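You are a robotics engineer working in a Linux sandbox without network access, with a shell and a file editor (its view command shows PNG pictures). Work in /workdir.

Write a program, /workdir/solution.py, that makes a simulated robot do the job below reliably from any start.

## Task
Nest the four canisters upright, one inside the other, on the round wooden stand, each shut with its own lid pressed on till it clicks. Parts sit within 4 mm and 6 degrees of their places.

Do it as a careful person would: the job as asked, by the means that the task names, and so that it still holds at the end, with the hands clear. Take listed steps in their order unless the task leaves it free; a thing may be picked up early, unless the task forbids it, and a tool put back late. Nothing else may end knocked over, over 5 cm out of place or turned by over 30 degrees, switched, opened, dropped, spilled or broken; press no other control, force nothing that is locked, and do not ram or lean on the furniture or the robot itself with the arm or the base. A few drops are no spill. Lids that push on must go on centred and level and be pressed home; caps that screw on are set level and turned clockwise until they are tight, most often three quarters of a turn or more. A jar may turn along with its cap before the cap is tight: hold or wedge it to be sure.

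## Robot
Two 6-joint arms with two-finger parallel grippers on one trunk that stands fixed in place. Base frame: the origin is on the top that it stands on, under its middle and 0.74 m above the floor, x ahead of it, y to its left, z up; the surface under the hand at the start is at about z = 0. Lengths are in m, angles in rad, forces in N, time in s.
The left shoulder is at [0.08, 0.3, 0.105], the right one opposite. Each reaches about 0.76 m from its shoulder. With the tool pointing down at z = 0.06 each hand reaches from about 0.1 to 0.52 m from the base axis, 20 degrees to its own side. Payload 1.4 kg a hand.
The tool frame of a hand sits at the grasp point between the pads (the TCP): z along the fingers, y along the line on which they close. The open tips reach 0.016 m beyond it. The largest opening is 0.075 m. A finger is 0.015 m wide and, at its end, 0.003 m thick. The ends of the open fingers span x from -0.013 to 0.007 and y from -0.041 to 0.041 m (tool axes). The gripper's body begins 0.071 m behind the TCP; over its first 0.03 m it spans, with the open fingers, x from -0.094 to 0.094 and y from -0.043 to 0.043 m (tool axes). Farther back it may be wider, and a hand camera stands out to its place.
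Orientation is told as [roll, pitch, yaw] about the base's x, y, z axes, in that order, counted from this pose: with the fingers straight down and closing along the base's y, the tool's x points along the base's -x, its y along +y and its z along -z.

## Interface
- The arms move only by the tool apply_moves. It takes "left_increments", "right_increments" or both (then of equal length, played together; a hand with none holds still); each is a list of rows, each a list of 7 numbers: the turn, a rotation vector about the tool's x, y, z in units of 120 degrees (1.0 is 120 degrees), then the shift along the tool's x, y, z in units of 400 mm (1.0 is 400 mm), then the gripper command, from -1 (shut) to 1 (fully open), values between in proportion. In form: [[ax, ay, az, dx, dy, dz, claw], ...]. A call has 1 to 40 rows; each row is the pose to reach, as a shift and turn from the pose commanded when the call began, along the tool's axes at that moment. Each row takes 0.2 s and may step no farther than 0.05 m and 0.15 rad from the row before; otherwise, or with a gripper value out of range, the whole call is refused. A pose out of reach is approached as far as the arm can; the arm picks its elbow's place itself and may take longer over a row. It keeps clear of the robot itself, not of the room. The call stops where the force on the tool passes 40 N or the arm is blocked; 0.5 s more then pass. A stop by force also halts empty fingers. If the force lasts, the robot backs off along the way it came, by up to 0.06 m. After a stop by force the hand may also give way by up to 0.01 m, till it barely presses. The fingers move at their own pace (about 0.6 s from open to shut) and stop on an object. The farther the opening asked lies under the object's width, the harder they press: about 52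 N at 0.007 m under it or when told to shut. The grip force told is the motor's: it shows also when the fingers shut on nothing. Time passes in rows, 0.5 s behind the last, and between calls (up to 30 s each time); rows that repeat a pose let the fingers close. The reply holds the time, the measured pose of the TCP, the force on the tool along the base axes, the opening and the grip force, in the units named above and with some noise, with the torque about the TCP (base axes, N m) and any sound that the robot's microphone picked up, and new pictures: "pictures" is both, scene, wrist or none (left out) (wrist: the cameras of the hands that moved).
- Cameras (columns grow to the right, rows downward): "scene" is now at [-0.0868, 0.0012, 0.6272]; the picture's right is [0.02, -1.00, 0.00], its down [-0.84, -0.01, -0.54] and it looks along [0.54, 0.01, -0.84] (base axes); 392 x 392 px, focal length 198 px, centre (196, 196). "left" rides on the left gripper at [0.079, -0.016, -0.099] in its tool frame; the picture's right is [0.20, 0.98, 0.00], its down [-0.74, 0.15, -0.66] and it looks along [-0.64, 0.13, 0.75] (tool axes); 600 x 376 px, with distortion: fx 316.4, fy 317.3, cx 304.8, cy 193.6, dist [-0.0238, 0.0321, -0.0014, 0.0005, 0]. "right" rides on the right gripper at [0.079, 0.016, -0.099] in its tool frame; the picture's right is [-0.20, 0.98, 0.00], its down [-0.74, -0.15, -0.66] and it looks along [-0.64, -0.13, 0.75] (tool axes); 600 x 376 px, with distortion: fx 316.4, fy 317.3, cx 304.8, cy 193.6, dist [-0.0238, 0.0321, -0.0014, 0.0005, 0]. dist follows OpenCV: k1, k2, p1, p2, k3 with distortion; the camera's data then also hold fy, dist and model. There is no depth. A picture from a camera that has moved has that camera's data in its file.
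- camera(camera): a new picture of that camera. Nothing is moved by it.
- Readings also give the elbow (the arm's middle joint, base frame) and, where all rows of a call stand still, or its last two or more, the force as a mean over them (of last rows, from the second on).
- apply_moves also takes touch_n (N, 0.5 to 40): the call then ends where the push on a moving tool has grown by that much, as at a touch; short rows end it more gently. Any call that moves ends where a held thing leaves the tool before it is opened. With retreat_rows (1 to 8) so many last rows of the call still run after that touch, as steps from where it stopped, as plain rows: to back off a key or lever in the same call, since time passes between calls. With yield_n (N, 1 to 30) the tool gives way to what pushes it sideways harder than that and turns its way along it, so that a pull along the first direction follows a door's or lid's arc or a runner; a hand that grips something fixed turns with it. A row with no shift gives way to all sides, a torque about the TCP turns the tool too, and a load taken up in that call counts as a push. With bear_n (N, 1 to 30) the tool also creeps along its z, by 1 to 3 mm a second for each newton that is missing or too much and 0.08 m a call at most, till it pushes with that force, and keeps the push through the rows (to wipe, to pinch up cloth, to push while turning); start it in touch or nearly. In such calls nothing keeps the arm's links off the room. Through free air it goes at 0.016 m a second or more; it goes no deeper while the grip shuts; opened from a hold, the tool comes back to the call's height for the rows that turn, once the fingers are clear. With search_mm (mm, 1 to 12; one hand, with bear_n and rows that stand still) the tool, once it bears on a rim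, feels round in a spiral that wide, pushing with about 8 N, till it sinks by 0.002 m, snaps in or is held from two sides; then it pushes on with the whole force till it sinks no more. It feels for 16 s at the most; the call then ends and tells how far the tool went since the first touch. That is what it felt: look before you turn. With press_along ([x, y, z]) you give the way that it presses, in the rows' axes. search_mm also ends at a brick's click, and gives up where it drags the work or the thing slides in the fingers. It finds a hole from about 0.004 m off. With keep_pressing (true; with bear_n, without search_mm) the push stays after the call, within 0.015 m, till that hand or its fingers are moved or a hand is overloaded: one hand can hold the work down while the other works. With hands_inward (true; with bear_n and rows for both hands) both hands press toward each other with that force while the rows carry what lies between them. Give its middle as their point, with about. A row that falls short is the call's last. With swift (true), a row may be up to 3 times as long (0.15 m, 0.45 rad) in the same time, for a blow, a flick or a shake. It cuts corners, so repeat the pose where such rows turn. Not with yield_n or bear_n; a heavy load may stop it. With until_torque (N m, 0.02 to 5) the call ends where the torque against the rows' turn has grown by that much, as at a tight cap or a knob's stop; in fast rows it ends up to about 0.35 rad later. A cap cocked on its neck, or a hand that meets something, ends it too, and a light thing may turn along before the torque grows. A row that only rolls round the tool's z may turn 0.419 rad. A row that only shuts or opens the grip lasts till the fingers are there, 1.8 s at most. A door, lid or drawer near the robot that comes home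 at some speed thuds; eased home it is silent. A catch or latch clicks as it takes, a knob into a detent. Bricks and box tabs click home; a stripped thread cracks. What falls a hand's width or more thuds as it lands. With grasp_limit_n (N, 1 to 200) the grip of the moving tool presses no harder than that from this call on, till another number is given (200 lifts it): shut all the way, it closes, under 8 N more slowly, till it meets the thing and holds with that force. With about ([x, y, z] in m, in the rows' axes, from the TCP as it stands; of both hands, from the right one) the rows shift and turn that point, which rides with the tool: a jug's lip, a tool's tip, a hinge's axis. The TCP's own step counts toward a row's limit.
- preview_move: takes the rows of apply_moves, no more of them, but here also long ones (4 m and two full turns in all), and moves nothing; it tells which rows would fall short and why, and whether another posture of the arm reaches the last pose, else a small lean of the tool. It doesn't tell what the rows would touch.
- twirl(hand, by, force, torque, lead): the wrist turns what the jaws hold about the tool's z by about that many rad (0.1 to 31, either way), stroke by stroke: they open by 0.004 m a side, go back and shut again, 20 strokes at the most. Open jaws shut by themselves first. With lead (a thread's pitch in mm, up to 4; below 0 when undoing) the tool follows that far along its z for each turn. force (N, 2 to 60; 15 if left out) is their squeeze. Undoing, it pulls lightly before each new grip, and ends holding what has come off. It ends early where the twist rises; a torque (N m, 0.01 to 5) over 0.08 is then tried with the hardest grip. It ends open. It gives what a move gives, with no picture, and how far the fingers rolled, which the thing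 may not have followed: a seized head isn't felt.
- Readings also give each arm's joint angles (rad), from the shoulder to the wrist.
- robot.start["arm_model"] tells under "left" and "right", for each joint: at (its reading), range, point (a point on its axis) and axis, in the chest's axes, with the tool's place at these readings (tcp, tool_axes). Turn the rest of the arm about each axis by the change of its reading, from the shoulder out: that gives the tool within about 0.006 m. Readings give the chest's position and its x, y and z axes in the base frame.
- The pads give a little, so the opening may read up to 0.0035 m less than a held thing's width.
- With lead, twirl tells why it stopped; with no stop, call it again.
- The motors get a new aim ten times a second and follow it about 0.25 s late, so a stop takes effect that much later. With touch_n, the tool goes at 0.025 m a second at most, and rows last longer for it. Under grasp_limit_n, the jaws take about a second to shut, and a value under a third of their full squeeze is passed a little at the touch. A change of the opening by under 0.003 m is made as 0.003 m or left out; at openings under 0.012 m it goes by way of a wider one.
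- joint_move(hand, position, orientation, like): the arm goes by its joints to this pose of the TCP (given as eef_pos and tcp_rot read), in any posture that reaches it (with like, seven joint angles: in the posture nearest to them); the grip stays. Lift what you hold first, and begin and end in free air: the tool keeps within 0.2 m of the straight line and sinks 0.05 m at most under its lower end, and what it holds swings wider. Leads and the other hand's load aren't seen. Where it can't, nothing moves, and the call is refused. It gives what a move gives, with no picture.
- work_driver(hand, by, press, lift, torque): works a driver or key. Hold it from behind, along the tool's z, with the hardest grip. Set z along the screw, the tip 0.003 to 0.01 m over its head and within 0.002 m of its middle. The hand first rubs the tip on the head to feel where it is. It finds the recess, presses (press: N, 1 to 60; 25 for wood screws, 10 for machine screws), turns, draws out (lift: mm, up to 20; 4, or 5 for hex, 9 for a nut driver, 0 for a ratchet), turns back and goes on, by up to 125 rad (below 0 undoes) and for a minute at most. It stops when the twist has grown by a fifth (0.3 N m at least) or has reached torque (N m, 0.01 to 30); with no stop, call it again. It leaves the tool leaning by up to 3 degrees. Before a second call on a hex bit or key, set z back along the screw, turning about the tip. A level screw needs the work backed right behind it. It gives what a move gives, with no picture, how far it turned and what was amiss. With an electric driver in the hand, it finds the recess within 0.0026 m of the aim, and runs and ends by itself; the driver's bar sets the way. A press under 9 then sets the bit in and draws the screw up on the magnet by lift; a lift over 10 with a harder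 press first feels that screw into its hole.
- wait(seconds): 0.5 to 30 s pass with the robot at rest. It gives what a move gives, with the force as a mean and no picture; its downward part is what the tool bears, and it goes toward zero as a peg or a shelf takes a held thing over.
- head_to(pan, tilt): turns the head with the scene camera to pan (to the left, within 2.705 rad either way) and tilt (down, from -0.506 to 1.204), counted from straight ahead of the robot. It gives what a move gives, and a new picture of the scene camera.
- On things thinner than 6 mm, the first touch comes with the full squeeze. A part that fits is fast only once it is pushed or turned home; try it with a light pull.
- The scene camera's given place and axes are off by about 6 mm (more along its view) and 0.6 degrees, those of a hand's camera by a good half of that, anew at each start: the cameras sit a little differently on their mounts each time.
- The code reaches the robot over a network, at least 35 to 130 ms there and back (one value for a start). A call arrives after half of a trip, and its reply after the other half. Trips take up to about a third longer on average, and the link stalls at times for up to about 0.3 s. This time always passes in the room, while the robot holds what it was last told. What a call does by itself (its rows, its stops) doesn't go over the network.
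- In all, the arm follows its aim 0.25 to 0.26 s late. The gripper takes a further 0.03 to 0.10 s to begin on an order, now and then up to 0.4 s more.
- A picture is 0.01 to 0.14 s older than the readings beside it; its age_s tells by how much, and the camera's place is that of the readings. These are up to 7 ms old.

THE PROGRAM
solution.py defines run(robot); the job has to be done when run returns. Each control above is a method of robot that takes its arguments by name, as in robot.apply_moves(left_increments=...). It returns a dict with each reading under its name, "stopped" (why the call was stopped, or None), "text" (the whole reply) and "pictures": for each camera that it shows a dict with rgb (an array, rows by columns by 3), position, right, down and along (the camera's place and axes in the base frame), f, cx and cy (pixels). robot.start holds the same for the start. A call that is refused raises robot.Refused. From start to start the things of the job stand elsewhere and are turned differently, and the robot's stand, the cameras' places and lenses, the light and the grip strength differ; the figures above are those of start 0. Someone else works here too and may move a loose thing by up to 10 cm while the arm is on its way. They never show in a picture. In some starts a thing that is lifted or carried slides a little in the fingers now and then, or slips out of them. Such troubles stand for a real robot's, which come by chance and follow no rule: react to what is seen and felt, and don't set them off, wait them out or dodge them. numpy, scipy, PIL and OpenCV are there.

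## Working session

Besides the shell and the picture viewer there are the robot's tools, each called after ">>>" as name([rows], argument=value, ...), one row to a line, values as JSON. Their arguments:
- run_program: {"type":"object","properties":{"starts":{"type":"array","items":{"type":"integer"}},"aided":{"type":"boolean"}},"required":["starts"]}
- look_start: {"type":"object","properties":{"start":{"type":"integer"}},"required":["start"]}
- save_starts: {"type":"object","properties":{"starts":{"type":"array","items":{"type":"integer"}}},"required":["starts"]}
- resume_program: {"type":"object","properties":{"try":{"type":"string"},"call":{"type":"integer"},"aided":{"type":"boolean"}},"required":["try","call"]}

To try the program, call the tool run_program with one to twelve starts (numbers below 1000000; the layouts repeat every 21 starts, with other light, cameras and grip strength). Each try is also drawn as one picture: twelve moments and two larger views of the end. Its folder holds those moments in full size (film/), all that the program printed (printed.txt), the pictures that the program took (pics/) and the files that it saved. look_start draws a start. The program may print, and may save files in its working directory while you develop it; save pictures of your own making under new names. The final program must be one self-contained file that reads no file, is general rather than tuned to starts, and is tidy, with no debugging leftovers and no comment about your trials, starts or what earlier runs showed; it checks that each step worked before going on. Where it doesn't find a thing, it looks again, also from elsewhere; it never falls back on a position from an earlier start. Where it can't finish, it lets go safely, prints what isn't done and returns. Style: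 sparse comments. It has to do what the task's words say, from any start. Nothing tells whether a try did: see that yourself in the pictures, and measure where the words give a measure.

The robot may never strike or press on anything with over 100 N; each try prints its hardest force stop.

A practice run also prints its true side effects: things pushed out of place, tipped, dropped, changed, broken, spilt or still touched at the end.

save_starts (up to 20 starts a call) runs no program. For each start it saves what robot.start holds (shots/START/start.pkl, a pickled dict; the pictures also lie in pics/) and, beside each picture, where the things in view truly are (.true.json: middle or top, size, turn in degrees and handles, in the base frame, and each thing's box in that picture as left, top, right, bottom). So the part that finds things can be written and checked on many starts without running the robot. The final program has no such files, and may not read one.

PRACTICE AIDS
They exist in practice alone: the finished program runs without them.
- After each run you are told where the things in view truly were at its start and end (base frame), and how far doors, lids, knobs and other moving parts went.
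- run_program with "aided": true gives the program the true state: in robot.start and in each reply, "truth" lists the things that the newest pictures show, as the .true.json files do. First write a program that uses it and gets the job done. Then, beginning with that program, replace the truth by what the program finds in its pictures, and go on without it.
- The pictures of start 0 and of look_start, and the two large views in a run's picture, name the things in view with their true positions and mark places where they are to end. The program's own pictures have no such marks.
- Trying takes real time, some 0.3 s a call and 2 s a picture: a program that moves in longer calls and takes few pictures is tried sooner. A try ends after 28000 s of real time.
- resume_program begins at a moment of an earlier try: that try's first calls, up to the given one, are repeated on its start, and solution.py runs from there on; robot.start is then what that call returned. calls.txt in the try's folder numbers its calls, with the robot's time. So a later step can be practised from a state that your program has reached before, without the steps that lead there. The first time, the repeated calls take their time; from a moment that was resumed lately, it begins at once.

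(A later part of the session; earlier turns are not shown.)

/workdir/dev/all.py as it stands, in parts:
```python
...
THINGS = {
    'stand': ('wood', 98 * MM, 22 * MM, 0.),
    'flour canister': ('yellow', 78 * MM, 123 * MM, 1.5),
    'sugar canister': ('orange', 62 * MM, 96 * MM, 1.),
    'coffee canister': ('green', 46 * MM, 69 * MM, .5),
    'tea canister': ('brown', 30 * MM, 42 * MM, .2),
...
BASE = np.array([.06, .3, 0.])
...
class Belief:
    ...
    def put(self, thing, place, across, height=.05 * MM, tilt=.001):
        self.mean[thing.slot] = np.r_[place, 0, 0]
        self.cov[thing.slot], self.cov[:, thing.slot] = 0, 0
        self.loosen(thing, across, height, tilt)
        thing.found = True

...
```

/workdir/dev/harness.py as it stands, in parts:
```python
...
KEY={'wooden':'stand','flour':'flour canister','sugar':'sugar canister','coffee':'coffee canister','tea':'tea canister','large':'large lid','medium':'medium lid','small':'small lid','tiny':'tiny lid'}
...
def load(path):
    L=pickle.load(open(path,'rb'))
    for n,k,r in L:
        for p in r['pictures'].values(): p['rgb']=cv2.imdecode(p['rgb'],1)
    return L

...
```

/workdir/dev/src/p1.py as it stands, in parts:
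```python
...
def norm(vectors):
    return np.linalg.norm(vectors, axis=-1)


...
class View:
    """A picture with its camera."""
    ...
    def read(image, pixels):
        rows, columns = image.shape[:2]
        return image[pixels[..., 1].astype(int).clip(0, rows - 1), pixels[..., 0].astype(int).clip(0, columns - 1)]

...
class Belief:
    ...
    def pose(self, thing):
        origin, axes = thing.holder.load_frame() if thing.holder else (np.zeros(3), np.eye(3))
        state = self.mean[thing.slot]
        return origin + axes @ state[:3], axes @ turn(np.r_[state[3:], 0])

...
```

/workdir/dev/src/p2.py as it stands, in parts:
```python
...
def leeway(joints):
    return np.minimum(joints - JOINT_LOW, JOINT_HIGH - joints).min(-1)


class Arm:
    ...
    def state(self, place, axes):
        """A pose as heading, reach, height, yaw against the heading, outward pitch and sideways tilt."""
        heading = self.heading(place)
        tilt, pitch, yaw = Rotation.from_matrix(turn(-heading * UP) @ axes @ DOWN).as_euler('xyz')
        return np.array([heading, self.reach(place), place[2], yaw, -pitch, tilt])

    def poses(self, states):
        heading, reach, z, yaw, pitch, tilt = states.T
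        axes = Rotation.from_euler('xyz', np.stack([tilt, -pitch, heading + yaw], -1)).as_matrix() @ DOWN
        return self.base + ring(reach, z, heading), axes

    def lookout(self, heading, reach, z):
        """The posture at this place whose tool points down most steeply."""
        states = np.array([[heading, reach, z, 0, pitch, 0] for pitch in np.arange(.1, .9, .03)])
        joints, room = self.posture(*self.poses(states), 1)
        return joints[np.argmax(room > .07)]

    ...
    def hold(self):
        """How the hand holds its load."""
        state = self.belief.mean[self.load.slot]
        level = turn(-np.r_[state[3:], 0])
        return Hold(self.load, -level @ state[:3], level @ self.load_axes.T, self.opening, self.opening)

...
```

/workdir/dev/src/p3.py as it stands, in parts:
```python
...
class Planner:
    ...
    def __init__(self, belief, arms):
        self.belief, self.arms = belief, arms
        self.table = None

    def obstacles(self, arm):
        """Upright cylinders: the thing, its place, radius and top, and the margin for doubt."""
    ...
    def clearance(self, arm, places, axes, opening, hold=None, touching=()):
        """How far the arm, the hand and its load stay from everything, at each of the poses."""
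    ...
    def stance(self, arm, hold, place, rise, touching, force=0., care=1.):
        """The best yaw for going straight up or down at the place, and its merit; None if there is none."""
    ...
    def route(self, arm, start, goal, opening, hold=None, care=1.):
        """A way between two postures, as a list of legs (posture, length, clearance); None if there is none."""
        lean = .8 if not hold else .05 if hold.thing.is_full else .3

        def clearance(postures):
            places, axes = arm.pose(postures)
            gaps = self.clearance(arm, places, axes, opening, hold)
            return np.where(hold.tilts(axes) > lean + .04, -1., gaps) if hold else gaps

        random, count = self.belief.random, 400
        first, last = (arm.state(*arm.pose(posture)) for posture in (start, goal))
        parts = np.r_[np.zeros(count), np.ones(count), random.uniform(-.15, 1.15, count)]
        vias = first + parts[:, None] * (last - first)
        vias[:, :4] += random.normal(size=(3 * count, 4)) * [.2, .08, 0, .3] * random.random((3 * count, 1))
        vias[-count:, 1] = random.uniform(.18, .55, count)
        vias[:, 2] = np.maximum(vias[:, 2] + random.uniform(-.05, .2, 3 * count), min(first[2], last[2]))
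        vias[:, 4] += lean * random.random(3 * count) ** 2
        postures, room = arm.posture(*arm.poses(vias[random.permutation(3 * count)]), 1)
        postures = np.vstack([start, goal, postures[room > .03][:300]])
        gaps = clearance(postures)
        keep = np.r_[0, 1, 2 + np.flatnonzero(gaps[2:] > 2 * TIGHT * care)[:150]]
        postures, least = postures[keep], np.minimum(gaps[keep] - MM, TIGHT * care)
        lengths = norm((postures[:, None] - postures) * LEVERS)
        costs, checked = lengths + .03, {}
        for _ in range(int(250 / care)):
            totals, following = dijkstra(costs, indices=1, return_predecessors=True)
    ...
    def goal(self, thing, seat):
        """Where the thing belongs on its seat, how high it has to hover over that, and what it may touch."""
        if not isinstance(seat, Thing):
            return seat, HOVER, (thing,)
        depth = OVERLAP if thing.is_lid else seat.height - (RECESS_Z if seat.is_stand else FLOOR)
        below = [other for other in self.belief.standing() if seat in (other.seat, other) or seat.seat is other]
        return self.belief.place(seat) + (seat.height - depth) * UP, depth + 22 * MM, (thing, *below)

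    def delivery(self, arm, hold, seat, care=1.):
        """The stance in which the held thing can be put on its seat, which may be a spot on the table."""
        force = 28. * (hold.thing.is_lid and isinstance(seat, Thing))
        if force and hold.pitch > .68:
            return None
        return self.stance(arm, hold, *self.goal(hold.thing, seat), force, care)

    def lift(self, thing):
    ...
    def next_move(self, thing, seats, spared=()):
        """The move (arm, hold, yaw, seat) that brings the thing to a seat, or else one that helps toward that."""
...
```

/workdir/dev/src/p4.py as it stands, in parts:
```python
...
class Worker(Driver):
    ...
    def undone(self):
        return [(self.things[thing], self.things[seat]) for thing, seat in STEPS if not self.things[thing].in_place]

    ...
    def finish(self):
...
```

```bash
cd /workdir && sed -n 420,520p dev/src/p4.py; cat dev/harness.py; cat dev/res.sh; cat solution.py; cat dev/mock.py; cat dev/mk.sh; cat dev/why.py
```

```text
    def centre(self, thing, seat):
        """Checks from above how well the thing stands in its seat, and corrects that."""
        arm = self.nearest_arm(seat)
        self.use(arm)
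        self.belief.loosen(seat, MM)
        for aside in (0, .3, -.3):
            self.overlook(arm, [seat, thing], aside)
            seen = self.observe(arm, self.snapshot(arm), self.belief.present, .45)
            if seen[thing] and seen[seat]:
                break
        else:
            raise Trouble(f'the {thing.name} does not show in its place')
        miss = (self.belief.place(thing) - self.belief.place(seat)) * [1, 1, 0]
        thing.in_place = norm(miss) < (2.8 if seat.is_stand else min(1.2 + .4 * thing.nudges, 3)) * MM
        if not thing.in_place:
            thing.nudges += 1
            arm, hold, yaw = self.planner.nudge(thing)
            arm.errand, arm.tries = seat, 0
            self.use(arm)
            self.grasp(arm, hold, yaw, HOVER)
            goal = self.belief.place(thing) - miss
            goal[2], height = self.planner.goal(thing, seat)[0][2], 17 * MM if seat.is_stand else 6 * MM
            self.glide(arm, *arm.hold().tool(goal + height * UP, yaw)[::-1])
            self.land(arm, seat, yaw, goal, height)

    def deliver(self, arm, seat):
        """Puts the load on its seat, which is a thing or a spot on the table."""
        thing, on_table = arm.load, not isinstance(seat, Thing)
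        stance = self.planner.delivery(arm, arm.hold(), seat, .3)
        if not stance:
            raise Trouble(f'no room to put the {thing.name} down')
        yaw = stance[0]
        rise = self.planner.goal(thing, seat)[1]
        self.belief.loosen(thing, .3 * MM, .3 * MM, .003)
        if not on_table:
            self.belief.loosen(seat, .5 * MM)
            if not sum(self.peek(arm, seat, yaw, sides) for sides in ([[1], [-1]] if thing.is_lid else [[1, -1]])):
                raise Trouble(f'the {seat.name} does not show')
        self.travel(arm, arm.posture(*arm.hold().tool(self.planner.goal(thing, seat)[0] + rise * UP, yaw))[0])
        if on_table:
            self.look(arm, thing)
            self.land(arm, seat, yaw, seat, HOP)
        else:
            self.hover(arm, seat, yaw, rise * UP, 2 * MM)
            (self.shut if thing.is_lid else self.nest)(arm, seat, yaw)

    def advance(self, thing, seat):
        """Puts the thing on its seat, or does one move that helps toward that."""
        if thing.seat is seat and not thing.is_lid:
            return self.centre(thing, seat)
        move = self.planner.next_move(thing, [seat])
        if not move:
            raise Trouble(f'no way to bring the {thing.name} to the {seat.name}')
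        arm, hold, yaw, arm.errand = move
        arm.tries = 0
        self.use(arm)
        self.pick(arm, hold, yaw)
        self.deliver(arm, arm.errand)

    def unload(self, arm):
        """Tries the delivery again, or else puts the load on the table."""
        seat = arm.errand
        arm.tries += 1
        if arm.tries > 3 or not isinstance(seat, Thing) or not seat.confirmed:
            if not all(thing.found for thing in self.belief.present):
                self.search(self.head_views())
            spots = self.planner.spots(arm.load, arm.pose()[0])
            seat = next((spot for spot in spots if self.planner.delivery(arm, arm.hold(), spot)), spots[0])
        self.deliver(arm, seat)

    def undone(self):
        return [(self.things[thing], self.things[seat]) for thing, seat in STEPS if not self.things[thing].in_place]

    def work(self):
        self.survey()
        self.finish()

    def finish(self):
        for _ in range(40):
            try:
                for arm in self.arms:
                    self.back_off(arm)
                    if arm.load:
                        self.unload(arm)
                self.find_all()
                if not self.undone():
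                    break
                self.advance(*self.undone()[0])
            except Trouble:
                pass
        for arm in self.arms:
            self.park(arm)


def run(robot):
    Worker(robot).work()
"""Development wrapper: records calls, prints belief against truth."""
import pickle,time,sys,traceback
SRC=''.join(open(f'/workdir/dev/src/p{i}.py').read() for i in (1,2,3,4))
import types,os,linecache
if not os.path.exists('/workdir/dev/all.py') or open('/workdir/dev/all.py').read()!=SRC: open('/workdir/dev/all.py','w').write(SRC)
nest=sys.modules['nest']=types.ModuleType('nest');G=nest.__dict__
exec(compile(SRC,'/workdir/dev/all.py','exec'),G);globals().update({k:v for k,v in G.items() if not k.startswith('__')})
np.set_printoptions(precision=1,suppress=True,linewidth=200)
KEY={'wooden':'stand','flour':'flour canister','sugar':'sugar canister','coffee':'coffee canister','tea':'tea canister','large':'large lid','medium':'medium lid','small':'small lid','tiny':'tiny lid'}
class Rec:
    def __init__(s,robot):
        s.r=robot;s.start=robot.start;s.Refused=robot.Refused;s.log=[('start',{},robot.start)];s.T={};s.upd(robot.start);s.pics=0
    def upd(s,r):
        for t in r.get('truth',[]):
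            k=t['name'].split()[0]
            if k in KEY: s.T[KEY[k]]=t
    def __getattr__(s,n):
        def f(**k):
            r=getattr(s.r,n)(**k);s.log.append((n,k,r));s.upd(r);s.pics+=len(r.get('pictures') or ())
            if r.get('stopped') or r.get('heard'): say('   !',r.get('stopped'),r.get('heard'))
            return r
        return f
    def save(s):
        L=[]
        for n,k,r in s.log:
            r=dict(r);r['text']=r.get('text','').split('time_s')[0][:400]
            r['pictures']={c:dict(p,rgb=cv2.imencode('.png',p['rgb'])[1]) for c,p in (r.get('pictures') or {}).items()}
            L.append((n,k,r))
        pickle.dump(L,open('log.pkl','wb'))
REC=[None];OUT=[]
def say(*a): OUT.append('%3d '%(BASE_CALL[0]+len(REC[0].log)-1)+' '.join(map(str,a)))
def short(x):
    if isinstance(x,(Thing,Arm)): return x.name.replace(' canister','')
    if isinstance(x,Hold): return '%s p%.2f y%.0f'%(short(x.thing),x.pitch,x.offset[1]*1e3)
    if isinstance(x,np.ndarray): return str((x*1e3).round(1))
    if isinstance(x,float): return '%.3f'%x
    if isinstance(x,(list,tuple)): return '[%d]'%len(x)
    return str(x)
def wrap(cls,name,after=None,before=True):
    f=getattr(cls,name)
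    def g(self,*a,**k):
        if before: say(name,*map(short,a))
        try: o=f(self,*a,**k)
        except Trouble as e:
            if not getattr(e,'told',0): say('   TROUBLE in',name,e);e.told=1
            raise
        if after: after(self,o,*a)
        return o
    setattr(cls,name,g)
def foot(n):
    t=REC[0].T[n];return np.array([*t['centre'][:2],t['foot_top_z'][0]])
def rel(w,a,b):
    T=REC[0].T
    if a.name in T and b.name in T:
        return 'true %s tilt %s'%(short(foot(a.name)-foot(b.name)),T[a.name]['tilt'])
    return ''
def after_observe(w,o,arm,view,*a):
    for t in o:
        if o[t] is False and t.name in REC[0].T: say('    MISS',short(t),FITS.get(t.name),'off by %.0f'%(norm(w.belief.place(t)-foot(t.name))*1e3))
        if o[t] and t.seat and o.get(t.seat) and not t.holder and sys._getframe(2).f_code.co_name=='centre': say('    check',short(t),rel(w,t,t.seat),'believed',short(w.belief.place(t)-w.belief.place(t.seat)))
    say('    see',' '.join('%s%s%s'%(t.name[:3],{True:'+',False:'-',None:'?'}[r],FITS.get(t.name,'')) for t,r in o.items() if r is not None or t.name in FITS));FITS.clear();BEST.clear()
FITS={};BEST={}
def after_fit(b,o,t,*a):
    if o and o[3]+.3*o[4]>BEST.get(t.name,-9):
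        BEST[t.name]=o[3]+.3*o[4];FITS[t.name]='%d/%d/%.1f'%(o[3]*100,o[4]*100,norm(o[0][:3])*1e3)
def after_search(w,o,*a):
    say('    found',[(t.name[:3],int(norm((w.belief.place(t)-foot(t.name))[:2])*1e3) if t.name in REC[0].T else '') for t in w.belief.present if t.found and not t.confirmed])
def after_lower(w,h,arm,seat,*a):
    say('    rests at',short(h),'held tilt',short(w.belief.mean[arm.load.slot][3:]),'w %.1f'%(arm.opening*1e3))
def after_deliver(w,o,arm,seat):
    if isinstance(seat,Thing):
        if seat.lid: say('    shut',short(seat))
    checkpoint(w)
def after_pick(w,o,arm,hold,yaw):
    say('    held',short(w.belief.mean[hold.thing.slot]),'planned',short(-hold.offset),'w %.1f'%(arm.opening*1e3),'lag',short(arm.lag()))
STATES=[]
def bare(w):
    V=[a.view for a in w.arms]
    for a in w.arms: a.view=None
    d=pickle.dumps(({k:v for k,v in w.__dict__.items() if k not in('robot','reply')},REC[0].T))
    for a,v in zip(w.arms,V): a.view=v
    return d
def keep_states():
    f=Worker.observe
    def g(w,arm,reply,*a):
        i=[i for i,l in enumerate(REC[0].log) if l[2] is reply][0]
        STATES.append((i,arm.name,sys._getframe(3).f_code.co_name,bare(w)));return f(w,arm,reply,*a)
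    Worker.observe=g
def instrument():
    keep_states()
    for n in ('sweep','inspect','park','lose','advance'): wrap(Worker,n)
    wrap(Worker,'pick',after_pick);wrap(Worker,'deliver',after_deliver);wrap(Worker,'let_go',lambda w,o,arm:say('    let go',short(o-w.belief.place(arm.errand)) if isinstance(arm.errand,Thing) else ''),False);wrap(Worker,'grasp',before=False);wrap(Worker,'centre',lambda w,o,t,seat:(t.in_place and say('    =>',short(t),rel(w,t,seat).replace('true ',''),'nudges',t.nudges),checkpoint(w)),False);wrap(Worker,'unload');wrap(Worker,'survey',lambda w,o:checkpoint(w));wrap(Worker,'search',after_search)
    wrap(Worker,'observe',after_observe,False);wrap(Belief,'fit',after_fit,False)
    wrap(Driver,'bear_down',lambda w,o,arm,f:say('    bear',f,'z %.1f'%(arm.pose()[0][2]*1e3),short(arm.pose()[0][:2]),o[arm.name+'_contact_force']),False)
def main(robot,job=None,tail=12):
    REC[0]=r=Rec(robot);t0=time.time();c0=time.process_time()
    try: (job or G['run'])(r)
    except Exception: say('Traceback',' < '.join('%s:%d'%(f.name,f.lineno) for f in traceback.extract_tb(sys.exc_info()[2])[::-1] if f.name!='g'),repr(sys.exc_info()[1]))
    say('calls',len(r.log),'pics',r.pics,'real %.0f cpu %.0f'%(time.time()-t0,time.process_time()-c0))
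    r.save();pickle.dump(STATES,open('states.pkl','wb'));open('notes.txt','w').write('\n'.join(OUT)+'\n')
    K=[' '.join(l.replace('TROUBLE in','T').replace('canister','').replace('tilt 0','').split())[:110] for l in OUT if 'TROUBLE' in l or '=>' in l or ('!' in l and 'snap' not in l and 'left the' not in l) or 'Traceback' in l or ' calls ' in l]
    K=[l for k,l in enumerate(K) if k==0 or l.split()[1:]!=K[k-1].split()[1:]];print('; '.join(K[-tail:]))
def load(path):
    L=pickle.load(open(path,'rb'))
    for n,k,r in L:
        for p in r['pictures'].values(): p['rgb']=cv2.imdecode(p['rgb'],1)
    return L

def checkpoint(w):
    open('ck_%d.pkl'%(BASE_CALL[0]+len(REC[0].log)-1),'wb').write(bare(w))
BASE_CALL=[0]
def restore(robot,run,call):
    w=Worker.__new__(Worker);d,T=pickle.load(open(f'/workdir/runs/{run}/ck_{call}.pkl','rb'));w.__dict__.update(d);w.robot=robot
    robot.T={**T,**robot.T};BASE_CALL[0]=call;w.take(robot.start);w.sounds=''
    for a in w.arms: a.__dict__={**Arm(a.name,w.belief).__dict__,**a.__dict__}
    for t in w.things.values(): t.__dict__={**Thing(t.name,0).__dict__,**t.__dict__}
    for a in w.arms:
        p=dict(pickle.load(open('/workdir/shots/0/start.pkl','rb'))['pictures'][a.name]);a.view=View(p)
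    return w
#!/bin/bash
# res.sh RUN CALL : make solution.py resume from that checkpoint; no args: whole job
if [ -z "$1" ]; then J="None"; else J="lambda r: harness.restore(r,'$1',$2).finish()"; fi
cat > /workdir/solution.py <<F
import sys; sys.path.insert(0,'/workdir/dev')
import harness
harness.instrument()
def run(robot):
    harness.main(robot,$J,${3:-16})
F
import sys; sys.path.insert(0,'/workdir/dev')
import harness
harness.instrument()
def run(robot):
    harness.main(robot,None,16)
"""Kinematic mock: perfect perception, teleporting things; tests the planner."""
from harness import *
import harness,json
class MockRobot:
    class Refused(Exception): pass
    def __init__(s,start): s.start=start
def layout(s):
    T={KEY[t['name'].split()[0]]:np.array(t['centre'])*[1,1,0] for t in json.load(open(f'/workdir/shots/{s}/pics/000_scene.true.json'))['things']}
    return T
class Mock(Worker):
    def __init__(s,seed,T):
        super().__init__(MockRobot(pickle.load(open(f'/workdir/shots/{seed%21}/start.pkl','rb'))));s.notes=[];s.seed=seed;s.T=T
    def survey(s):
        for n,p in s.T.items(): s.belief.put(s.things[n],p,.001);s.things[n].confirmed=True
        for a in s.arms:
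            a.joints=a.command=a.lookout(1.65*a.side,.22,.21);a.calibrated=a.parked=a.in_step=True
        footprints = [s.belief.place(thing) + ring(thing.radius, 0, around(16)) for thing in s.belief.present]
        s.planner.table = ConvexHull(np.vstack(footprints + [arm.base for arm in s.arms])[:, :2]).equations
    def drive(s,arm,j):
        room=leeway(j)
        if room.min()<-.005: s.notes.append('ROOM%.3f'%room.min())
        arm.joints=arm.command=j[-1];return 0*j[-1]
    def bear_down(s,arm,f): return {'heard':'snap'}
    def set_grip(s,arm,o,f=0): arm.grip=o;arm.opening=o if o else s.w
    def travel(s,arm,goal):
        try: super().travel(arm,goal)
        except Trouble:
            st=np.array([arm.state(*arm.pose()),arm.state(*arm.pose(goal))])
            s.notes.append('NOWAY %s %s %s %s'%(arm.name,st.round(2).tolist(),s.planner.clearance(arm,*arm.poses(st),arm.opening,arm.load and arm.hold()).round(3).tolist(),arm.load and arm.load.name));raise SystemError
    def look(s,*a): return True
    def find_all(s):
        pickle.dump({k:v for k,v in s.__dict__.items() if k not in('robot','reply')},open('/tmp/stuck%d.pkl'%s.seed,'wb'))
        raise SystemError('STUCK '+s.undone()[0][0].name+' '+str(sys.exc_info()[1]))
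    def touch_down(s,arm,seat,yaw,h): s.hover(arm,seat,yaw,0*UP,.001);return 0
    def pick(s,arm,hold,yaw):
        s.w=hold.width;s.notes.append('%s:%s/%.2f'%(arm.name[0],hold.thing.name[:3],hold.pitch));super().pick(arm,hold,yaw)
    def deliver(s,arm,seat):
        if not isinstance(seat,Thing): s.notes[-1]+='>(%.2f,%.2f)'%tuple(seat[:2])
        super().deliver(arm,seat)
if __name__=='__main__':
    for s in map(int,sys.argv[1:]):
        w=Mock(s,layout(s%21));t0=time.time()
        try: w.work()
        except (Trouble,SystemError) as e: w.notes.append('TROUBLE '+str(e))
        print(s,'OK ' if not w.undone() else 'FAIL',' '.join(w.notes),'%.0fs'%(time.time()-t0),flush=True)
#!/bin/bash
# usage: mk.sh starts...
export OMP_NUM_THREADS=1 OPENBLAS_NUM_THREADS=1
python -c "import harness"
printf '%s\n' "$@" | xargs -P2 -I{} timeout 280 python mock.py {} 2>&1 | sort -n | cut -c1-420
from harness import *
w=Worker.__new__(Worker);w.__dict__.update(pickle.load(open('/tmp/stuck%s.pkl'%sys.argv[1],'rb')) if len(sys.argv)<3 else pickle.load(open('/workdir/runs/%s/ck_%s.pkl'%tuple(sys.argv[1:]),'rb'))[0])
P=w.planner;thing,seat=w.undone()[0];B=w.belief
print(thing.name,seat.name,[(t.name[:3],(B.place(t)[:2]).round(2).tolist()) for t in B.present])
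def detail(arm,hold,place,rise,touching,force=0):
    turns = np.array([0, -.35, .35, -.7, .7, -1.05, 1.05, -1.4, 1.4]);heights = np.linspace(0, rise, 4)
    places, axes = hold.tool(place + np.tile(heights, len(turns))[:, None] * UP,arm.heading(place) + turns.repeat(len(heights)))
    room=arm.posture(places, axes, 1)[1].reshape(9,-1).min(1);g=P.clearance(arm, places, axes, hold.opening, hold, touching).reshape(9,-1).min(1)
    return ' '.join('%d'%(x*1e3) if r>.05 else '.' for x,r in zip(g,room))
for arm in w.arms:
    print(arm.name,'reach %.2f %.2f'%(arm.reach(B.place(thing)),arm.reach(B.place(seat))))
    for h in Hold.choices(thing): print('  %.2f'%h.pitch,'pick',detail(arm,h,B.place(thing),*P.lift(thing)),'| put',detail(arm,h,*P.goal(thing,seat)))
print(P.assess(thing,[seat])[0])
for m,near in ((thing,B.place(seat)),(seat,B.place(thing))):
    print(m.name,[(s[:2].round(2).tolist(),P.imagine(m,s,thing,[seat])) for s in P.spots(m,near)])
print('route from now',[(a.name,a.state(*a.pose()).round(2).tolist(),P.clearance(a,*a.pose(a.joints[None]),45*MM)) for a in w.arms])
```

```bash
cd /workdir/dev && python - <<'E'
import re
p=open('src/p3.py').read()
p=p.replace("""        self.table = None

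""","""        self.table, self.steepest = None, 1.

""")
p=p.replace("""        force = 28. * (hold.thing.is_lid and isinstance(seat, Thing))
        if force and hold.pitch > .68:
            return None
        return self.stance(arm, hold, *self.goal(hold.thing, seat), force, care)
""","""        if isinstance(seat, Thing) and hold.pitch > self.steepest:
            return None
        force = 28. * (hold.thing.is_lid and isinstance(seat, Thing))
        return self.stance(arm, hold, *self.goal(hold.thing, seat), force, care)
""")
p+="""
    def plan(self, thing, seat):
        \"\"\"The next move. A hand that leans less works more exactly, so things are moved nearer if that allows it.\"\"\"
        for self.steepest in (.62, .76, .9):
            move = self.next_move(thing, [seat])
            if move:
                break
        self.steepest = 1.
        return move
"""
open('src/p3.py','w').write(p)
p=open('src/p4.py').read()
p=p.replace("move = self.planner.next_move(thing, [seat])","move = self.planner.plan(thing, seat)")
open('src/p4.py','w').write(p)
E
cat > mock.py <<'E'
"""Kinematic mock: perfect perception, teleporting things; tests the planner."""
from harness import *
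import harness,json
class MockRobot:
    class Refused(Exception): pass
    def __init__(s,start): s.start=start
def layout(s):
    T={KEY[t['name'].split()[0]]:np.array(t['centre'])*[1,1,0] for t in json.load(open(f'/workdir/shots/{s}/pics/000_scene.true.json'))['things']}
    return T
class Mock(Worker):
    def __init__(s,seed,T):
        st=pickle.load(open(f'/workdir/shots/{seed%21}/start.pkl','rb'))
        super().__init__(MockRobot(st));s.notes=[];s.seed=seed;s.T=T;s.fails=0
        for a in s.arms: a.view=View(st['pictures'][a.name])
    def survey(s):
        for n,p in s.T.items(): s.belief.put(s.things[n],p,.001);s.things[n].confirmed=True
        for a in s.arms:
            a.joints=a.command=a.lookout(1.65*a.side,.22,.21);a.parked=a.in_step=True
        s.chart_table()
    def drive(s,arm,j):
        room=leeway(j)
        if room.min()<-.005: s.notes.append('ROOM%.3f'%room.min())
        arm.joints=arm.command=j[-1];return 0*j[-1]
    def bear_down(s,arm,f): s.sounds+='snap'
    def get_in_step(s,arm): arm.in_step=True
    def set_grip(s,arm,o,f=0): arm.grip=o;arm.opening=o if o else s.w
    def travel(s,arm,*goals):
        try: super().travel(arm,*goals)
        except Trouble:
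            st=np.array([arm.state(*arm.pose()),arm.state(*arm.pose(goals[0]))])
            s.notes.append('NOWAY %s %s %s %s %s'%(sys._getframe(1).f_code.co_name,arm.name,st.round(2).tolist(),s.planner.clearance(arm,*arm.poses(st),arm.opening,arm.load and arm.hold()).round(3).tolist(),arm.load and arm.load.name));raise SystemError
    def snapshot(s,arm): return None
    def glance(s,*a): pass
    def observe(s,arm,reply,things,reach=0): return {t:True for t in things}
    def find_all(s): pass
    def advance(s,*a):
        try: super().advance(*a)
        except Trouble as e:
            for a in s.arms: a.view=None
            pickle.dump({k:v for k,v in s.__dict__.items() if k not in('robot','reply')},open('/tmp/stuck%d.pkl'%s.seed,'wb'))
            raise SystemError('STUCK '+str(e))
    def land(s,arm,seat,yaw,goal,h):
        t=arm.load;super().land(arm,seat,yaw,goal,h);s.belief.put(t,goal,.001)
    def grasp(s,arm,hold,yaw,rise):
        s.w=hold.width;s.notes.append('%s:%s/%.2f'%(arm.name[0],hold.thing.name[:3],hold.pitch));super().grasp(arm,hold,yaw,rise)
    def deliver(s,arm,seat):
        if not isinstance(seat,Thing): s.notes[-1]+='>(%.2f,%.2f)'%tuple(seat[:2])
        super().deliver(arm,seat)
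def shuffle(T,seed):
    "someone moves one thing by up to 10 cm"
    r=np.random.default_rng(seed);names=[n for n in T if n!='stand']
    while True:
        n=r.choice(names);a=r.uniform(0,7);p=T[n]+r.uniform(.05,.1)*np.array([np.cos(a),np.sin(a),0])
        if all(norm(p-q)>THINGS[n][1]+THINGS[m][1]+.01 for m,q in T.items() if m!=n) and min(norm(abs(p)-BASE)-.08,norm(p)-.08)>THINGS[n][1] and p[0]>.05: T[n]=p;return n
if __name__=='__main__':
    for s in map(int,sys.argv[1:]):
        T=layout(s%21);moved=shuffle(T,s) if s>20 else ''
        w=Mock(s,T);t0=time.time()
        try: w.survey();w.finish()
        except (Trouble,SystemError) as e: w.notes.append('TROUBLE '+str(e))
        print(s,'OK ' if not w.undone() else 'FAIL',moved[:3],' '.join(w.notes),'%.0fs'%(time.time()-t0),flush=True)
E
python - <<'E'
p=open('/workdir/dev/src/p4.py').read()
p=p.replace("""        self.find_all()
        footprints =""","""        self.find_all()
        self.chart_table()

    def chart_table(self):
        footprints =""")
open('/workdir/dev/src/p4.py','w').write(p)
E
sed -i 's/timeout 280/timeout 500/' mk.sh; time ./mk.sh $(seq 0 20)
```

```text
0 OK   r:tea/0.05>(0.30,-0.02) l:tin/0.05 l:tea/0.05 r:sma/0.60>(0.30,-0.02) l:sma/0.05 l:cof/0.46 r:med/0.20 r:flo/0.33 r:sug/0.74 l:lar/0.60 23s
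1 FAIL  l:tin/0.60 r:cof/0.05>(0.18,-0.08) l:tea/0.60 l:sma/0.20 r:sug/0.60>(0.44,-0.18) r:cof/0.33 l:med/0.05>(0.16,0.08) r:med/0.20 l:flo/0.74>(0.40,0.48) l:flo/0.20 l:sug/0.86>(0.36,0.54) l:sug/0.46 NOWAY deliver left [[0.62, 0.22, 0.22, -0.78, 0.46, -0.0], [-0.16, 0.31, 0.27, 0.0, 0.46, -0.0]] [0.077, 0.022] sugar canister TROUBLE  41s
2 OK   r:tea/0.20>(0.36,0.04) l:tin/0.20 l:tea/0.05 r:sma/0.60 l:cof/0.33 r:med/0.33 r:flo/0.20 r:sug/0.60 l:lar/0.74>(0.26,0.04) r:lar/0.33 18s
3 FAIL  l:tea/0.74>(0.34,-0.12) r:tin/0.05 l:tea/0.46 l:sma/0.33 l:sug/0.60>(0.22,0.60) l:cof/0.46 l:med/0.20 l:flo/0.33 l:sug/0.46 NOWAY deliver left [[0.6, 0.23, 0.22, -0.76, 0.46, -0.0], [-0.16, 0.32, 0.27, -0.0, 0.46, 0.0]] [0.077, 0.022] sugar canister TROUBLE  56s
4 OK   r:tea/0.74>(0.44,0.12) l:tin/0.05 l:tea/0.20 r:sma/0.86>(0.28,0.22) l:sma/0.05 l:cof/0.46 r:med/0.60 r:flo/0.20 r:sug/0.60 r:lar/0.20 20s
5 FAIL  r:tea/0.05>(0.32,0.00) l:tin/0.20 l:tea/0.20 r:sma/0.46>(0.34,0.02) l:sma/0.05 l:cof/0.33 r:med/0.05 r:flo/0.20 r:sug/0.60 TROUBLE STUCK no way to bring the large lid to the flour canister 21s
6 FAIL  r:tea/0.05>(0.30,-0.02) l:tin/0.05 l:tea/0.05 r:sma/0.33 r:cof/0.33 NOWAY deliver right [[0.3, 0.18, 0.16, 0.77, 0.33, -0.0], [1.07, 0.21, 0.21, 0.0, 0.33, -0.0]] [0.036, 0.022] coffee canister TROUBLE  15s
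7 OK   r:tea/0.05>(0.28,0.02) l:tin/0.33 l:tea/0.05 r:sma/0.74>(0.26,0.04) l:sma/0.05 l:cof/0.60 r:med/0.46 r:flo/0.20 r:sug/0.60 r:lar/0.33 24s
8 FAIL  l:tin/0.33 r:cof/0.46>(0.42,0.06) l:tea/0.60 l:sma/0.20 l:sug/0.60>(0.14,-0.08) r:cof/0.46 l:med/0.20 l:flo/0.33 l:sug/0.46 NOWAY deliver left [[-0.8, 0.26, 0.22, 0.64, 0.46, 0.0], [-0.16, 0.31, 0.27, -0.0, 0.46, 0.0]] [0.042, 0.022] sugar canister TROUBLE  59s
9 OK   l:tea/0.60>(0.18,0.06) r:tin/0.05 r:tea/0.33 l:sma/0.20>(0.18,0.08) r:sma/0.20 r:cof/0.46 r:med/0.20 r:flo/0.60 r:sug/0.74>(0.20,0.06) r:sug/0.60 r:lar/0.20 53s
10 FAIL  r:tea/0.05>(0.22,0.04) l:tin/0.05 l:tea/0.05 TROUBLE STUCK no way to bring the small lid to the coffee canister 15s
11 FAIL  TROUBLE STUCK no way to bring the tiny lid to the tea canister 31s
12 FAIL  r:tin/0.60 r:tea/0.60 r:sma/0.46 r:sug/0.60>(0.44,-0.42) r:cof/0.60 r:med/0.20 r:flo/0.60 r:sug/0.20>(0.20,0.06) l:sug/0.20>(0.30,0.02) r:sug/0.60 NOWAY deliver right [[0.76, 0.28, 0.22, -0.98, 0.6, -0.0], [0.14, 0.22, 0.27, -0.36, 0.6, -0.0]] [0.019, 0.022] sugar canister TROUBLE  42s
13 OK   l:tin/0.86>(0.18,-0.02) r:tin/0.05 l:tea/0.46 l:sma/0.33 l:cof/0.46 l:med/0.20 l:flo/0.33 l:sug/0.60 l:lar/0.33 15s
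14 FAIL  r:tea/0.74>(0.18,0.04) l:tin/0.05 r:tea/0.05 TROUBLE STUCK no way to bring the small lid to the coffee canister 13s
15 OK   l:tea/0.05>(0.32,0.00) r:tin/0.05 r:tea/0.20 l:sma/0.05>(0.34,0.00) r:sma/0.05 r:cof/0.60 r:med/0.33 l:flo/0.60 r:sug/0.33>(0.20,0.06) r:sug/0.60 r:lar/0.20 43s
16 OK   l:tea/0.74>(0.12,0.08) l:tin/0.20 l:tea/0.33 l:sma/0.33 l:sug/0.86>(0.24,0.64) l:cof/0.46 l:med/0.20 l:flo/0.33 l:sug/0.60 l:lar/0.20 34s
17 OK   l:tea/0.05>(0.30,0.02) r:tin/0.33 r:tea/0.20 r:sma/0.20 r:sug/0.46>(0.30,-0.04) r:cof/0.33 r:med/0.20 r:flo/0.60 r:sug/0.20>(0.30,0.00) l:sug/0.20>(0.26,0.04) l:sug/0.20>(0.22,0.04) l:sug/0.20>(0.26,0.04) r:sug/0.60 r:lar/0.20 73s
18 OK   r:tin/0.46 r:tea/0.46 r:sma/0.33 r:sug/0.86>(0.22,0.02) r:cof/0.46 r:med/0.20 r:flo/0.46 r:sug/0.60 r:lar/0.20 38s
19 OK   l:tea/0.05>(0.34,-0.02) r:tin/0.05 r:tea/0.20 r:sma/0.20 r:cof/0.60 r:med/0.46 r:flo/0.86>(0.26,0.04) r:flo/0.20 r:sug/0.46>(0.20,-0.02) l:sug/0.20>(0.24,0.08) r:sug/0.60 r:lar/0.60 71s
20 OK   l:tin/0.33 r:cof/0.05>(0.22,-0.06) l:tea/0.46 l:sma/0.20 l:sug/0.74>(0.42,-0.16) r:cof/0.33 l:med/0.05>(0.20,-0.04) r:med/0.20 l:flo/0.33 r:sug/0.20>(0.20,-0.06) l:sug/0.60 l:lar/0.33 76s
real	6m56.369s
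user	12m55.767s
sys	0m1.229s
```

```bash
cd /workdir && ls runs | tail -12; ls runs/024_start2 | head -40; cat runs/024_start2/printed.txt | head -30; cat dev/mv.py; cat dev/n.sh; cat dev/list.txt | head -50
```

```text
019_start17
020_start17
021_start17
022_start17
023_start0
023_start1
023_start3
023_start7
024_start1
024_start2
024_start3
024_start4
calls.txt
ck_124.pkl
ck_127.pkl
ck_165.pkl
ck_190.pkl
ck_195.pkl
ck_228.pkl
ck_251.pkl
ck_253.pkl
ck_279.pkl
ck_281.pkl
ck_302.pkl
ck_341.pkl
ck_47.pkl
ck_63.pkl
ck_97.pkl
film
film.png
log.pkl
notes.txt
pics
printed.txt
solution.py
states.pkl
127 => tea [-1. 0. 4.] nudges 0; 195 => coffee [0. 0. 4.] nudges 0; 253 => flour [ 1. 0. 10.] nudges 0; 281 => sugar [0. 1. 4.] nudges 0; 343 calls 344 pics 76 real 776 cpu 45
"""mv.py RUN: when things truly moved"""
from harness import *
L=pickle.load(open(f'/workdir/runs/{sys.argv[1]}/log.pkl','rb'));last={}
for i,(n,k,r) in enumerate(L):
    for t in r.get('truth',[]):
        key=KEY.get(t['name'].split()[0]) or t['name'];c=np.array(t['centre'])
        if key in last and norm(c-last[key][1])>.004 and key.startswith(tuple(sys.argv[2:]) or ''): print(key,last[key][0],last[key][1].round(3).tolist(),'->',i,c.tolist(),t['tilt'])
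        last[key]=i,c
#!/bin/bash
grep -v '^ *File\|^ *[~^]' /workdir/runs/$1/notes.txt | cut -c1-170 | awk -v a=${2:-0} -v b=${3:-99999} '$1+0>=a && $1+0<=b'
0 L [0.3962, 0.2957, 0.1154] R [0.3979, -0.2958, 0.1206] [0.016, 0.995] [-0.0868  0.0012  0.6272] 198.1 [-0.0001, 0.0001, 0.1048]
     wooden stand [0.465, -0.042, 0.011] [0.196, 0.196, 0.022] 0
     flour canister [0.174, -0.15, 0.062] [0.156, 0.156, 0.123] 0
     sugar canister [0.195, 0.091, 0.048] [0.124, 0.124, 0.096] 0
     coffee canister [0.243, 0.283, 0.035] [0.092, 0.092, 0.069] 0
     tea canister [0.487, -0.395, 0.021] [0.06, 0.06, 0.042] 0
     large canister lid [0.485, 0.16, 0.014] [0.164, 0.164, 0.028] 0
     medium canister lid [0.537, -0.239, 0.014] [0.132, 0.132, 0.028] 0
     small canister lid [0.607, -0.439, 0.014] [0.1, 0.1, 0.028] 0
     tiny canister lid [0.458, 0.323, 0.014] [0.068, 0.068, 0.028] 0
1 L [0.1887, 0.628, 0.1127] R [0.397, -0.2959, 0.1208] [0.387, 0.902] [-0.0868  0.0299  0.6342] 179.0 [0.0002, 0.0001, 0.1051]
     wooden stand [0.375, 0.25, 0.011] [0.196, 0.196, 0.022] 0
     flour canister [0.631, 0.381, 0.062] [0.156, 0.156, 0.123] 0
     sugar canister [0.55, -0.002, 0.048] [0.124, 0.124, 0.096] 0
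     coffee canister [0.436, -0.195, 0.035] [0.092, 0.092, 0.069] 0
     tea canister [0.496, 0.644, 0.021] [0.06, 0.06, 0.042] 0
     large canister lid [0.332, 0.012, 0.014] [0.164, 0.164, 0.028] 0
     medium canister lid [0.402, 0.466, 0.014] [0.132, 0.132, 0.028] 0
     small canister lid [0.131, 0.531, 0.014] [0.1, 0.1, 0.028] 0
     tiny canister lid [0.259, -0.206, 0.014] [0.068, 0.068, 0.028] 0
2 L [0.3977, 0.296, 0.1159] R [0.1858, -0.5265, 0.123] [-0.265, 0.976] [-0.0882 -0.0195  0.6287] 200.2 [0.0, -0.0, 0.1051]
     wooden stand [0.425, -0.15, 0.011] [0.196, 0.196, 0.022] 0
     flour canister [0.305, -0.407, 0.062] [0.156, 0.156, 0.123] 0
     sugar canister [0.21, -0.068, 0.048] [0.124, 0.124, 0.096] 0
     coffee canister [0.296, 0.178, 0.035] [0.092, 0.092, 0.069] 0
     tea canister [0.37, -0.591, 0.021] [0.06, 0.06, 0.042] 0
     large canister lid [0.608, 0.06, 0.014] [0.164, 0.164, 0.028] 0
     medium canister lid [0.563, -0.347, 0.014] [0.132, 0.132, 0.028] 0
     small canister lid [0.483, -0.485, 0.014] [0.1, 0.1, 0.028] 0
     tiny canister lid [0.507, 0.284, 0.014] [0.068, 0.068, 0.028] 0
3 L [0.1872, 0.6261, 0.1184] R [0.3973, -0.2963, 0.1208] [0.288, 0.827] [-0.0802  0.0237  0.6403] 159.9 [0.0001, -0.0, 0.1051]
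     wooden stand [0.38, 0.248, 0.011] [0.196, 0.196, 0.022] 0
     flour canister [0.474, 0.466, 0.062] [0.156, 0.156, 0.123] 0
     sugar canister [0.618, 0.17, 0.048] [0.124, 0.124, 0.096] 0
     coffee canister [0.44, 0.011, 0.035] [0.092, 0.092, 0.069] 0
     tea canister [0.369, 0.613, 0.021] [0.06, 0.06, 0.042] 0
     large canister lid [0.26, 0.028, 0.014] [0.164, 0.164, 0.028] 0
     medium canister lid [0.286, 0.435, 0.014] [0.132, 0.132, 0.028] 0
     small canister lid [0.214, 0.598, 0.014] [0.1, 0.1, 0.028] 0
     tiny canister lid [0.414, -0.218, 0.014] [0.068, 0.068, 0.028] 0
4 L [0.3971, 0.2954, 0.122] R [0.3973, -0.2963, 0.124] [-0.239, 1.031] [-0.0913 -0.0168  0.6246] 181.9 [-0.0001, -0.0, 0.105]
     wooden stand [0.404, -0.162, 0.011] [0.196, 0.196, 0.022] 0
     flour canister [0.333, -0.405, 0.062] [0.156, 0.156, 0.123] 0
     sugar canister [0.165, -0.104, 0.048] [0.124, 0.124, 0.096] 0
     coffee canister [0.087, 0.084, 0.035] [0.092, 0.092, 0.069] 0
     tea canister [0.666, -0.404, 0.021] [0.06, 0.06, 0.042] 0
     large canister lid [0.309, 0.038, 0.014] [0.164, 0.164, 0.028] 0
     medium canister lid [0.597, -0.053, 0.014] [0.132, 0.132, 0.028] 0
     small canister lid [0.696, -0.263, 0.014] [0.1, 0.1, 0.028] 0
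     tiny canister lid [0.285, 0.221, 0.014] [0.068, 0.068, 0.028] 0
```

```bash
cd /workdir/dev && python - <<'E'
p=open('src/p3.py').read()
p=p.replace("lean = .8 if not hold else .05 if hold.thing.is_full else .3","lean = .8 if not hold else .11 if hold.thing.is_full else .3")
p=p.replace("""min(first[2], last[2]))
        vias[:, 4] +=""","""min(first[2], last[2]))
        vias[::3, 2] = max(first[2], last[2])
        vias[:, 4] +=""")
open('src/p3.py','w').write(p)
E
time ./mk.sh 1 3 6 8 12 17 19 20 9 15
python - <<'E'
import sys; sys.path.insert(0,'/workdir/dev')
from mock import *
for s in range(21):
    T=layout(s);print(s,' '.join('%s %.2f'%(n[:3],norm(abs(p)-BASE)) for n,p in T.items()))
E
```

```text
1 OK   l:tea/0.46>(0.18,0.08) r:tin/0.05 r:tea/0.20 l:sma/0.05>(0.16,0.08) r:sma/0.05 r:sug/0.60>(0.16,0.08) r:cof/0.33 l:med/0.05 l:flo/0.74>(0.40,0.48) l:flo/0.20 l:sug/0.60 l:lar/0.33 32s
3 FAIL  l:tea/0.33>(0.12,0.08) NOWAY deliver left [[0.79, 0.44, 0.07, -0.0, 0.33, 0.0], [-1.3, 0.22, 0.07, -0.0, 0.33, 0.0]] [0.045, 0.034] tea canister TROUBLE  25s
6 OK   r:tea/0.05>(0.30,-0.02) l:tin/0.05 l:tea/0.05 r:sma/0.33 r:cof/0.33 r:med/0.05 r:flo/0.20 r:sug/0.60 r:lar/0.33 23s
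8 OK   l:tin/0.33 r:cof/0.46>(0.42,-0.02) l:cof/0.33>(0.42,0.06) l:cof/0.20>(0.44,0.02) l:tea/0.46 l:sma/0.33 l:sug/0.60>(0.14,-0.08) r:cof/0.46 l:med/0.20 l:flo/0.33 l:sug/0.60 l:lar/0.20 127s
9 FAIL  l:tea/0.60>(0.18,0.06) r:tin/0.05 r:tea/0.33 l:sma/0.20>(0.18,0.08) r:sma/0.20 r:cof/0.46 r:med/0.20 r:flo/0.60 r:sug/0.33>(0.38,-0.60) r:sug/0.46 NOWAY deliver right [[-0.35, 0.24, 0.22, 0.71, 0.46, -0.0], [0.35, 0.28, 0.27, -0.0, 0.46, -0.0]] [0.042, 0.022] sugar canister TROUBLE  53s
12 FAIL  r:tin/0.60 r:tea/0.60 r:sma/0.46 r:sug/0.60>(0.44,-0.42) r:cof/0.60 r:med/0.20 r:flo/0.60 r:sug/0.20>(0.26,0.02) l:sug/0.20>(0.22,0.02) l:sug/0.20>(0.26,0.02) r:sug/0.60 NOWAY deliver right [[0.76, 0.28, 0.22, -0.98, 0.6, 0.0], [0.14, 0.22, 0.27, -0.36, 0.6, 0.0]] [0.019, 0.022] sugar canister TROUBLE  51s
15 FAIL  l:tea/0.05>(0.32,0.00) r:tin/0.20 r:tea/0.20 l:sma/0.05>(0.34,0.00) r:sma/0.05 r:cof/0.60 r:med/0.33 l:flo/0.60 r:sug/0.33>(0.30,0.08) l:sug/0.20>(0.26,0.04) l:sug/0.20>(0.22,0.04) l:sug/0.20>(0.26,0.04) l:sug/0.20>(0.22,0.04) l:sug/0.20>(0.26,0.04) l:sug/0.20>(0.30,0.02) l:sug/0.20>(0.38,0.08) r:sug/0.46>(0.18,-0.62) r:sug/0.46 NOWAY deliver right [[-0.36, 0.24, 0.22, 0.72, 0.46, 0.0], [0.36, 0.28, 0.27, -0
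17 OK   l:tea/0.05>(0.30,0.02) r:tin/0.33 r:tea/0.20 r:sma/0.20 r:sug/0.46>(0.30,-0.04) r:cof/0.33 r:med/0.20 r:flo/0.60 r:sug/0.20>(0.30,0.00) l:sug/0.20>(0.26,0.04) l:sug/0.20>(0.22,0.04) r:sug/0.60 r:lar/0.20 59s
19 OK   l:tea/0.05>(0.34,-0.02) r:tin/0.05 r:tea/0.20 r:sma/0.20 r:cof/0.60 r:med/0.46 r:flo/0.86>(0.26,0.04) r:flo/0.20 r:sug/0.46>(0.26,0.02) l:sug/0.20>(0.18,0.08) r:sug/0.60 r:lar/0.33 57s
20 OK   l:tin/0.60 r:cof/0.05>(0.20,0.02) l:tea/0.60 l:sma/0.33 l:sug/0.86>(0.20,0.68) l:cof/0.60 l:med/0.20 l:flo/0.33 l:sug/0.60 l:lar/0.20 81s
0 sta 0.48 flo 0.19 sug 0.25 cof 0.18 tea 0.44 lar 0.45 med 0.48 sma 0.56 tin 0.40
1 sta 0.32 flo 0.58 sug 0.57 cof 0.39 tea 0.56 lar 0.40 med 0.38 sma 0.24 tin 0.22
2 sta 0.39 flo 0.27 sug 0.28 cof 0.27 tea 0.43 lar 0.60 med 0.51 sma 0.46 tin 0.45
3 sta 0.32 flo 0.45 sug 0.57 cof 0.48 tea 0.44 lar 0.34 med 0.26 sma 0.34 tin 0.36
4 sta 0.37 flo 0.29 sug 0.22 cof 0.22 tea 0.61 lar 0.36 med 0.59 sma 0.64 tin 0.24
5 sta 0.42 flo 0.27 sug 0.25 cof 0.35 tea 0.45 lar 0.69 med 0.45 sma 0.53 tin 0.48
6 sta 0.33 flo 0.25 sug 0.21 cof 0.30 tea 0.42 lar 0.50 med 0.41 sma 0.52 tin 0.42
7 sta 0.37 flo 0.19 sug 0.24 cof 0.32 tea 0.43 lar 0.49 med 0.50 sma 0.61 tin 0.50
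8 sta 0.32 flo 0.45 sug 0.53 cof 0.53 tea 0.50 lar 0.33 med 0.27 sma 0.39 tin 0.20
9 sta 0.29 flo 0.54 sug 0.43 cof 0.44 tea 0.56 lar 0.25 med 0.40 sma 0.47 tin 0.35
10 sta 0.37 flo 0.19 sug 0.25 cof 0.33 tea 0.36 lar 0.57 med 0.51 sma 0.66 tin 0.44
11 sta 0.37 flo 0.30 sug 0.20 cof 0.31 tea 0.73 lar 0.38 med 0.49 sma 0.69 tin 0.19
12 sta 0.22 flo 0.55 sug 0.54 cof 0.53 tea 0.43 lar 0.29 med 0.26 sma 0.21 tin 0.46
13 sta 0.43 flo 0.22 sug 0.30 cof 0.49 tea 0.34 lar 0.49 med 0.47 sma 0.21 tin 0.63
14 sta 0.37 flo 0.41 sug 0.18 cof 0.22 tea 0.59 lar 0.35 med 0.56 sma 0.77 tin 0.18
15 sta 0.28 flo 0.55 sug 0.47 cof 0.34 tea 0.35 lar 0.22 med 0.29 sma 0.16 tin 0.38
16 sta 0.32 flo 0.48 sug 0.62 cof 0.47 tea 0.58 lar 0.33 med 0.31 sma 0.43 tin 0.21
17 sta 0.32 flo 0.54 sug 0.53 cof 0.42 tea 0.40 lar 0.28 med 0.17 sma 0.26 tin 0.50
18 sta 0.34 flo 0.49 sug 0.60 cof 0.48 tea 0.49 lar 0.34 med 0.24 sma 0.39 tin 0.46
19 sta 0.28 flo 0.61 sug 0.48 cof 0.40 tea 0.31 lar 0.21 med 0.33 sma 0.20 tin 0.37
20 sta 0.31 flo 0.46 sug 0.60 cof 0.43 tea 0.48 lar 0.41 med 0.25 sma 0.40 tin 0.22
real	7m25.232s
user	11m49.973s
sys	0m0.560s
```

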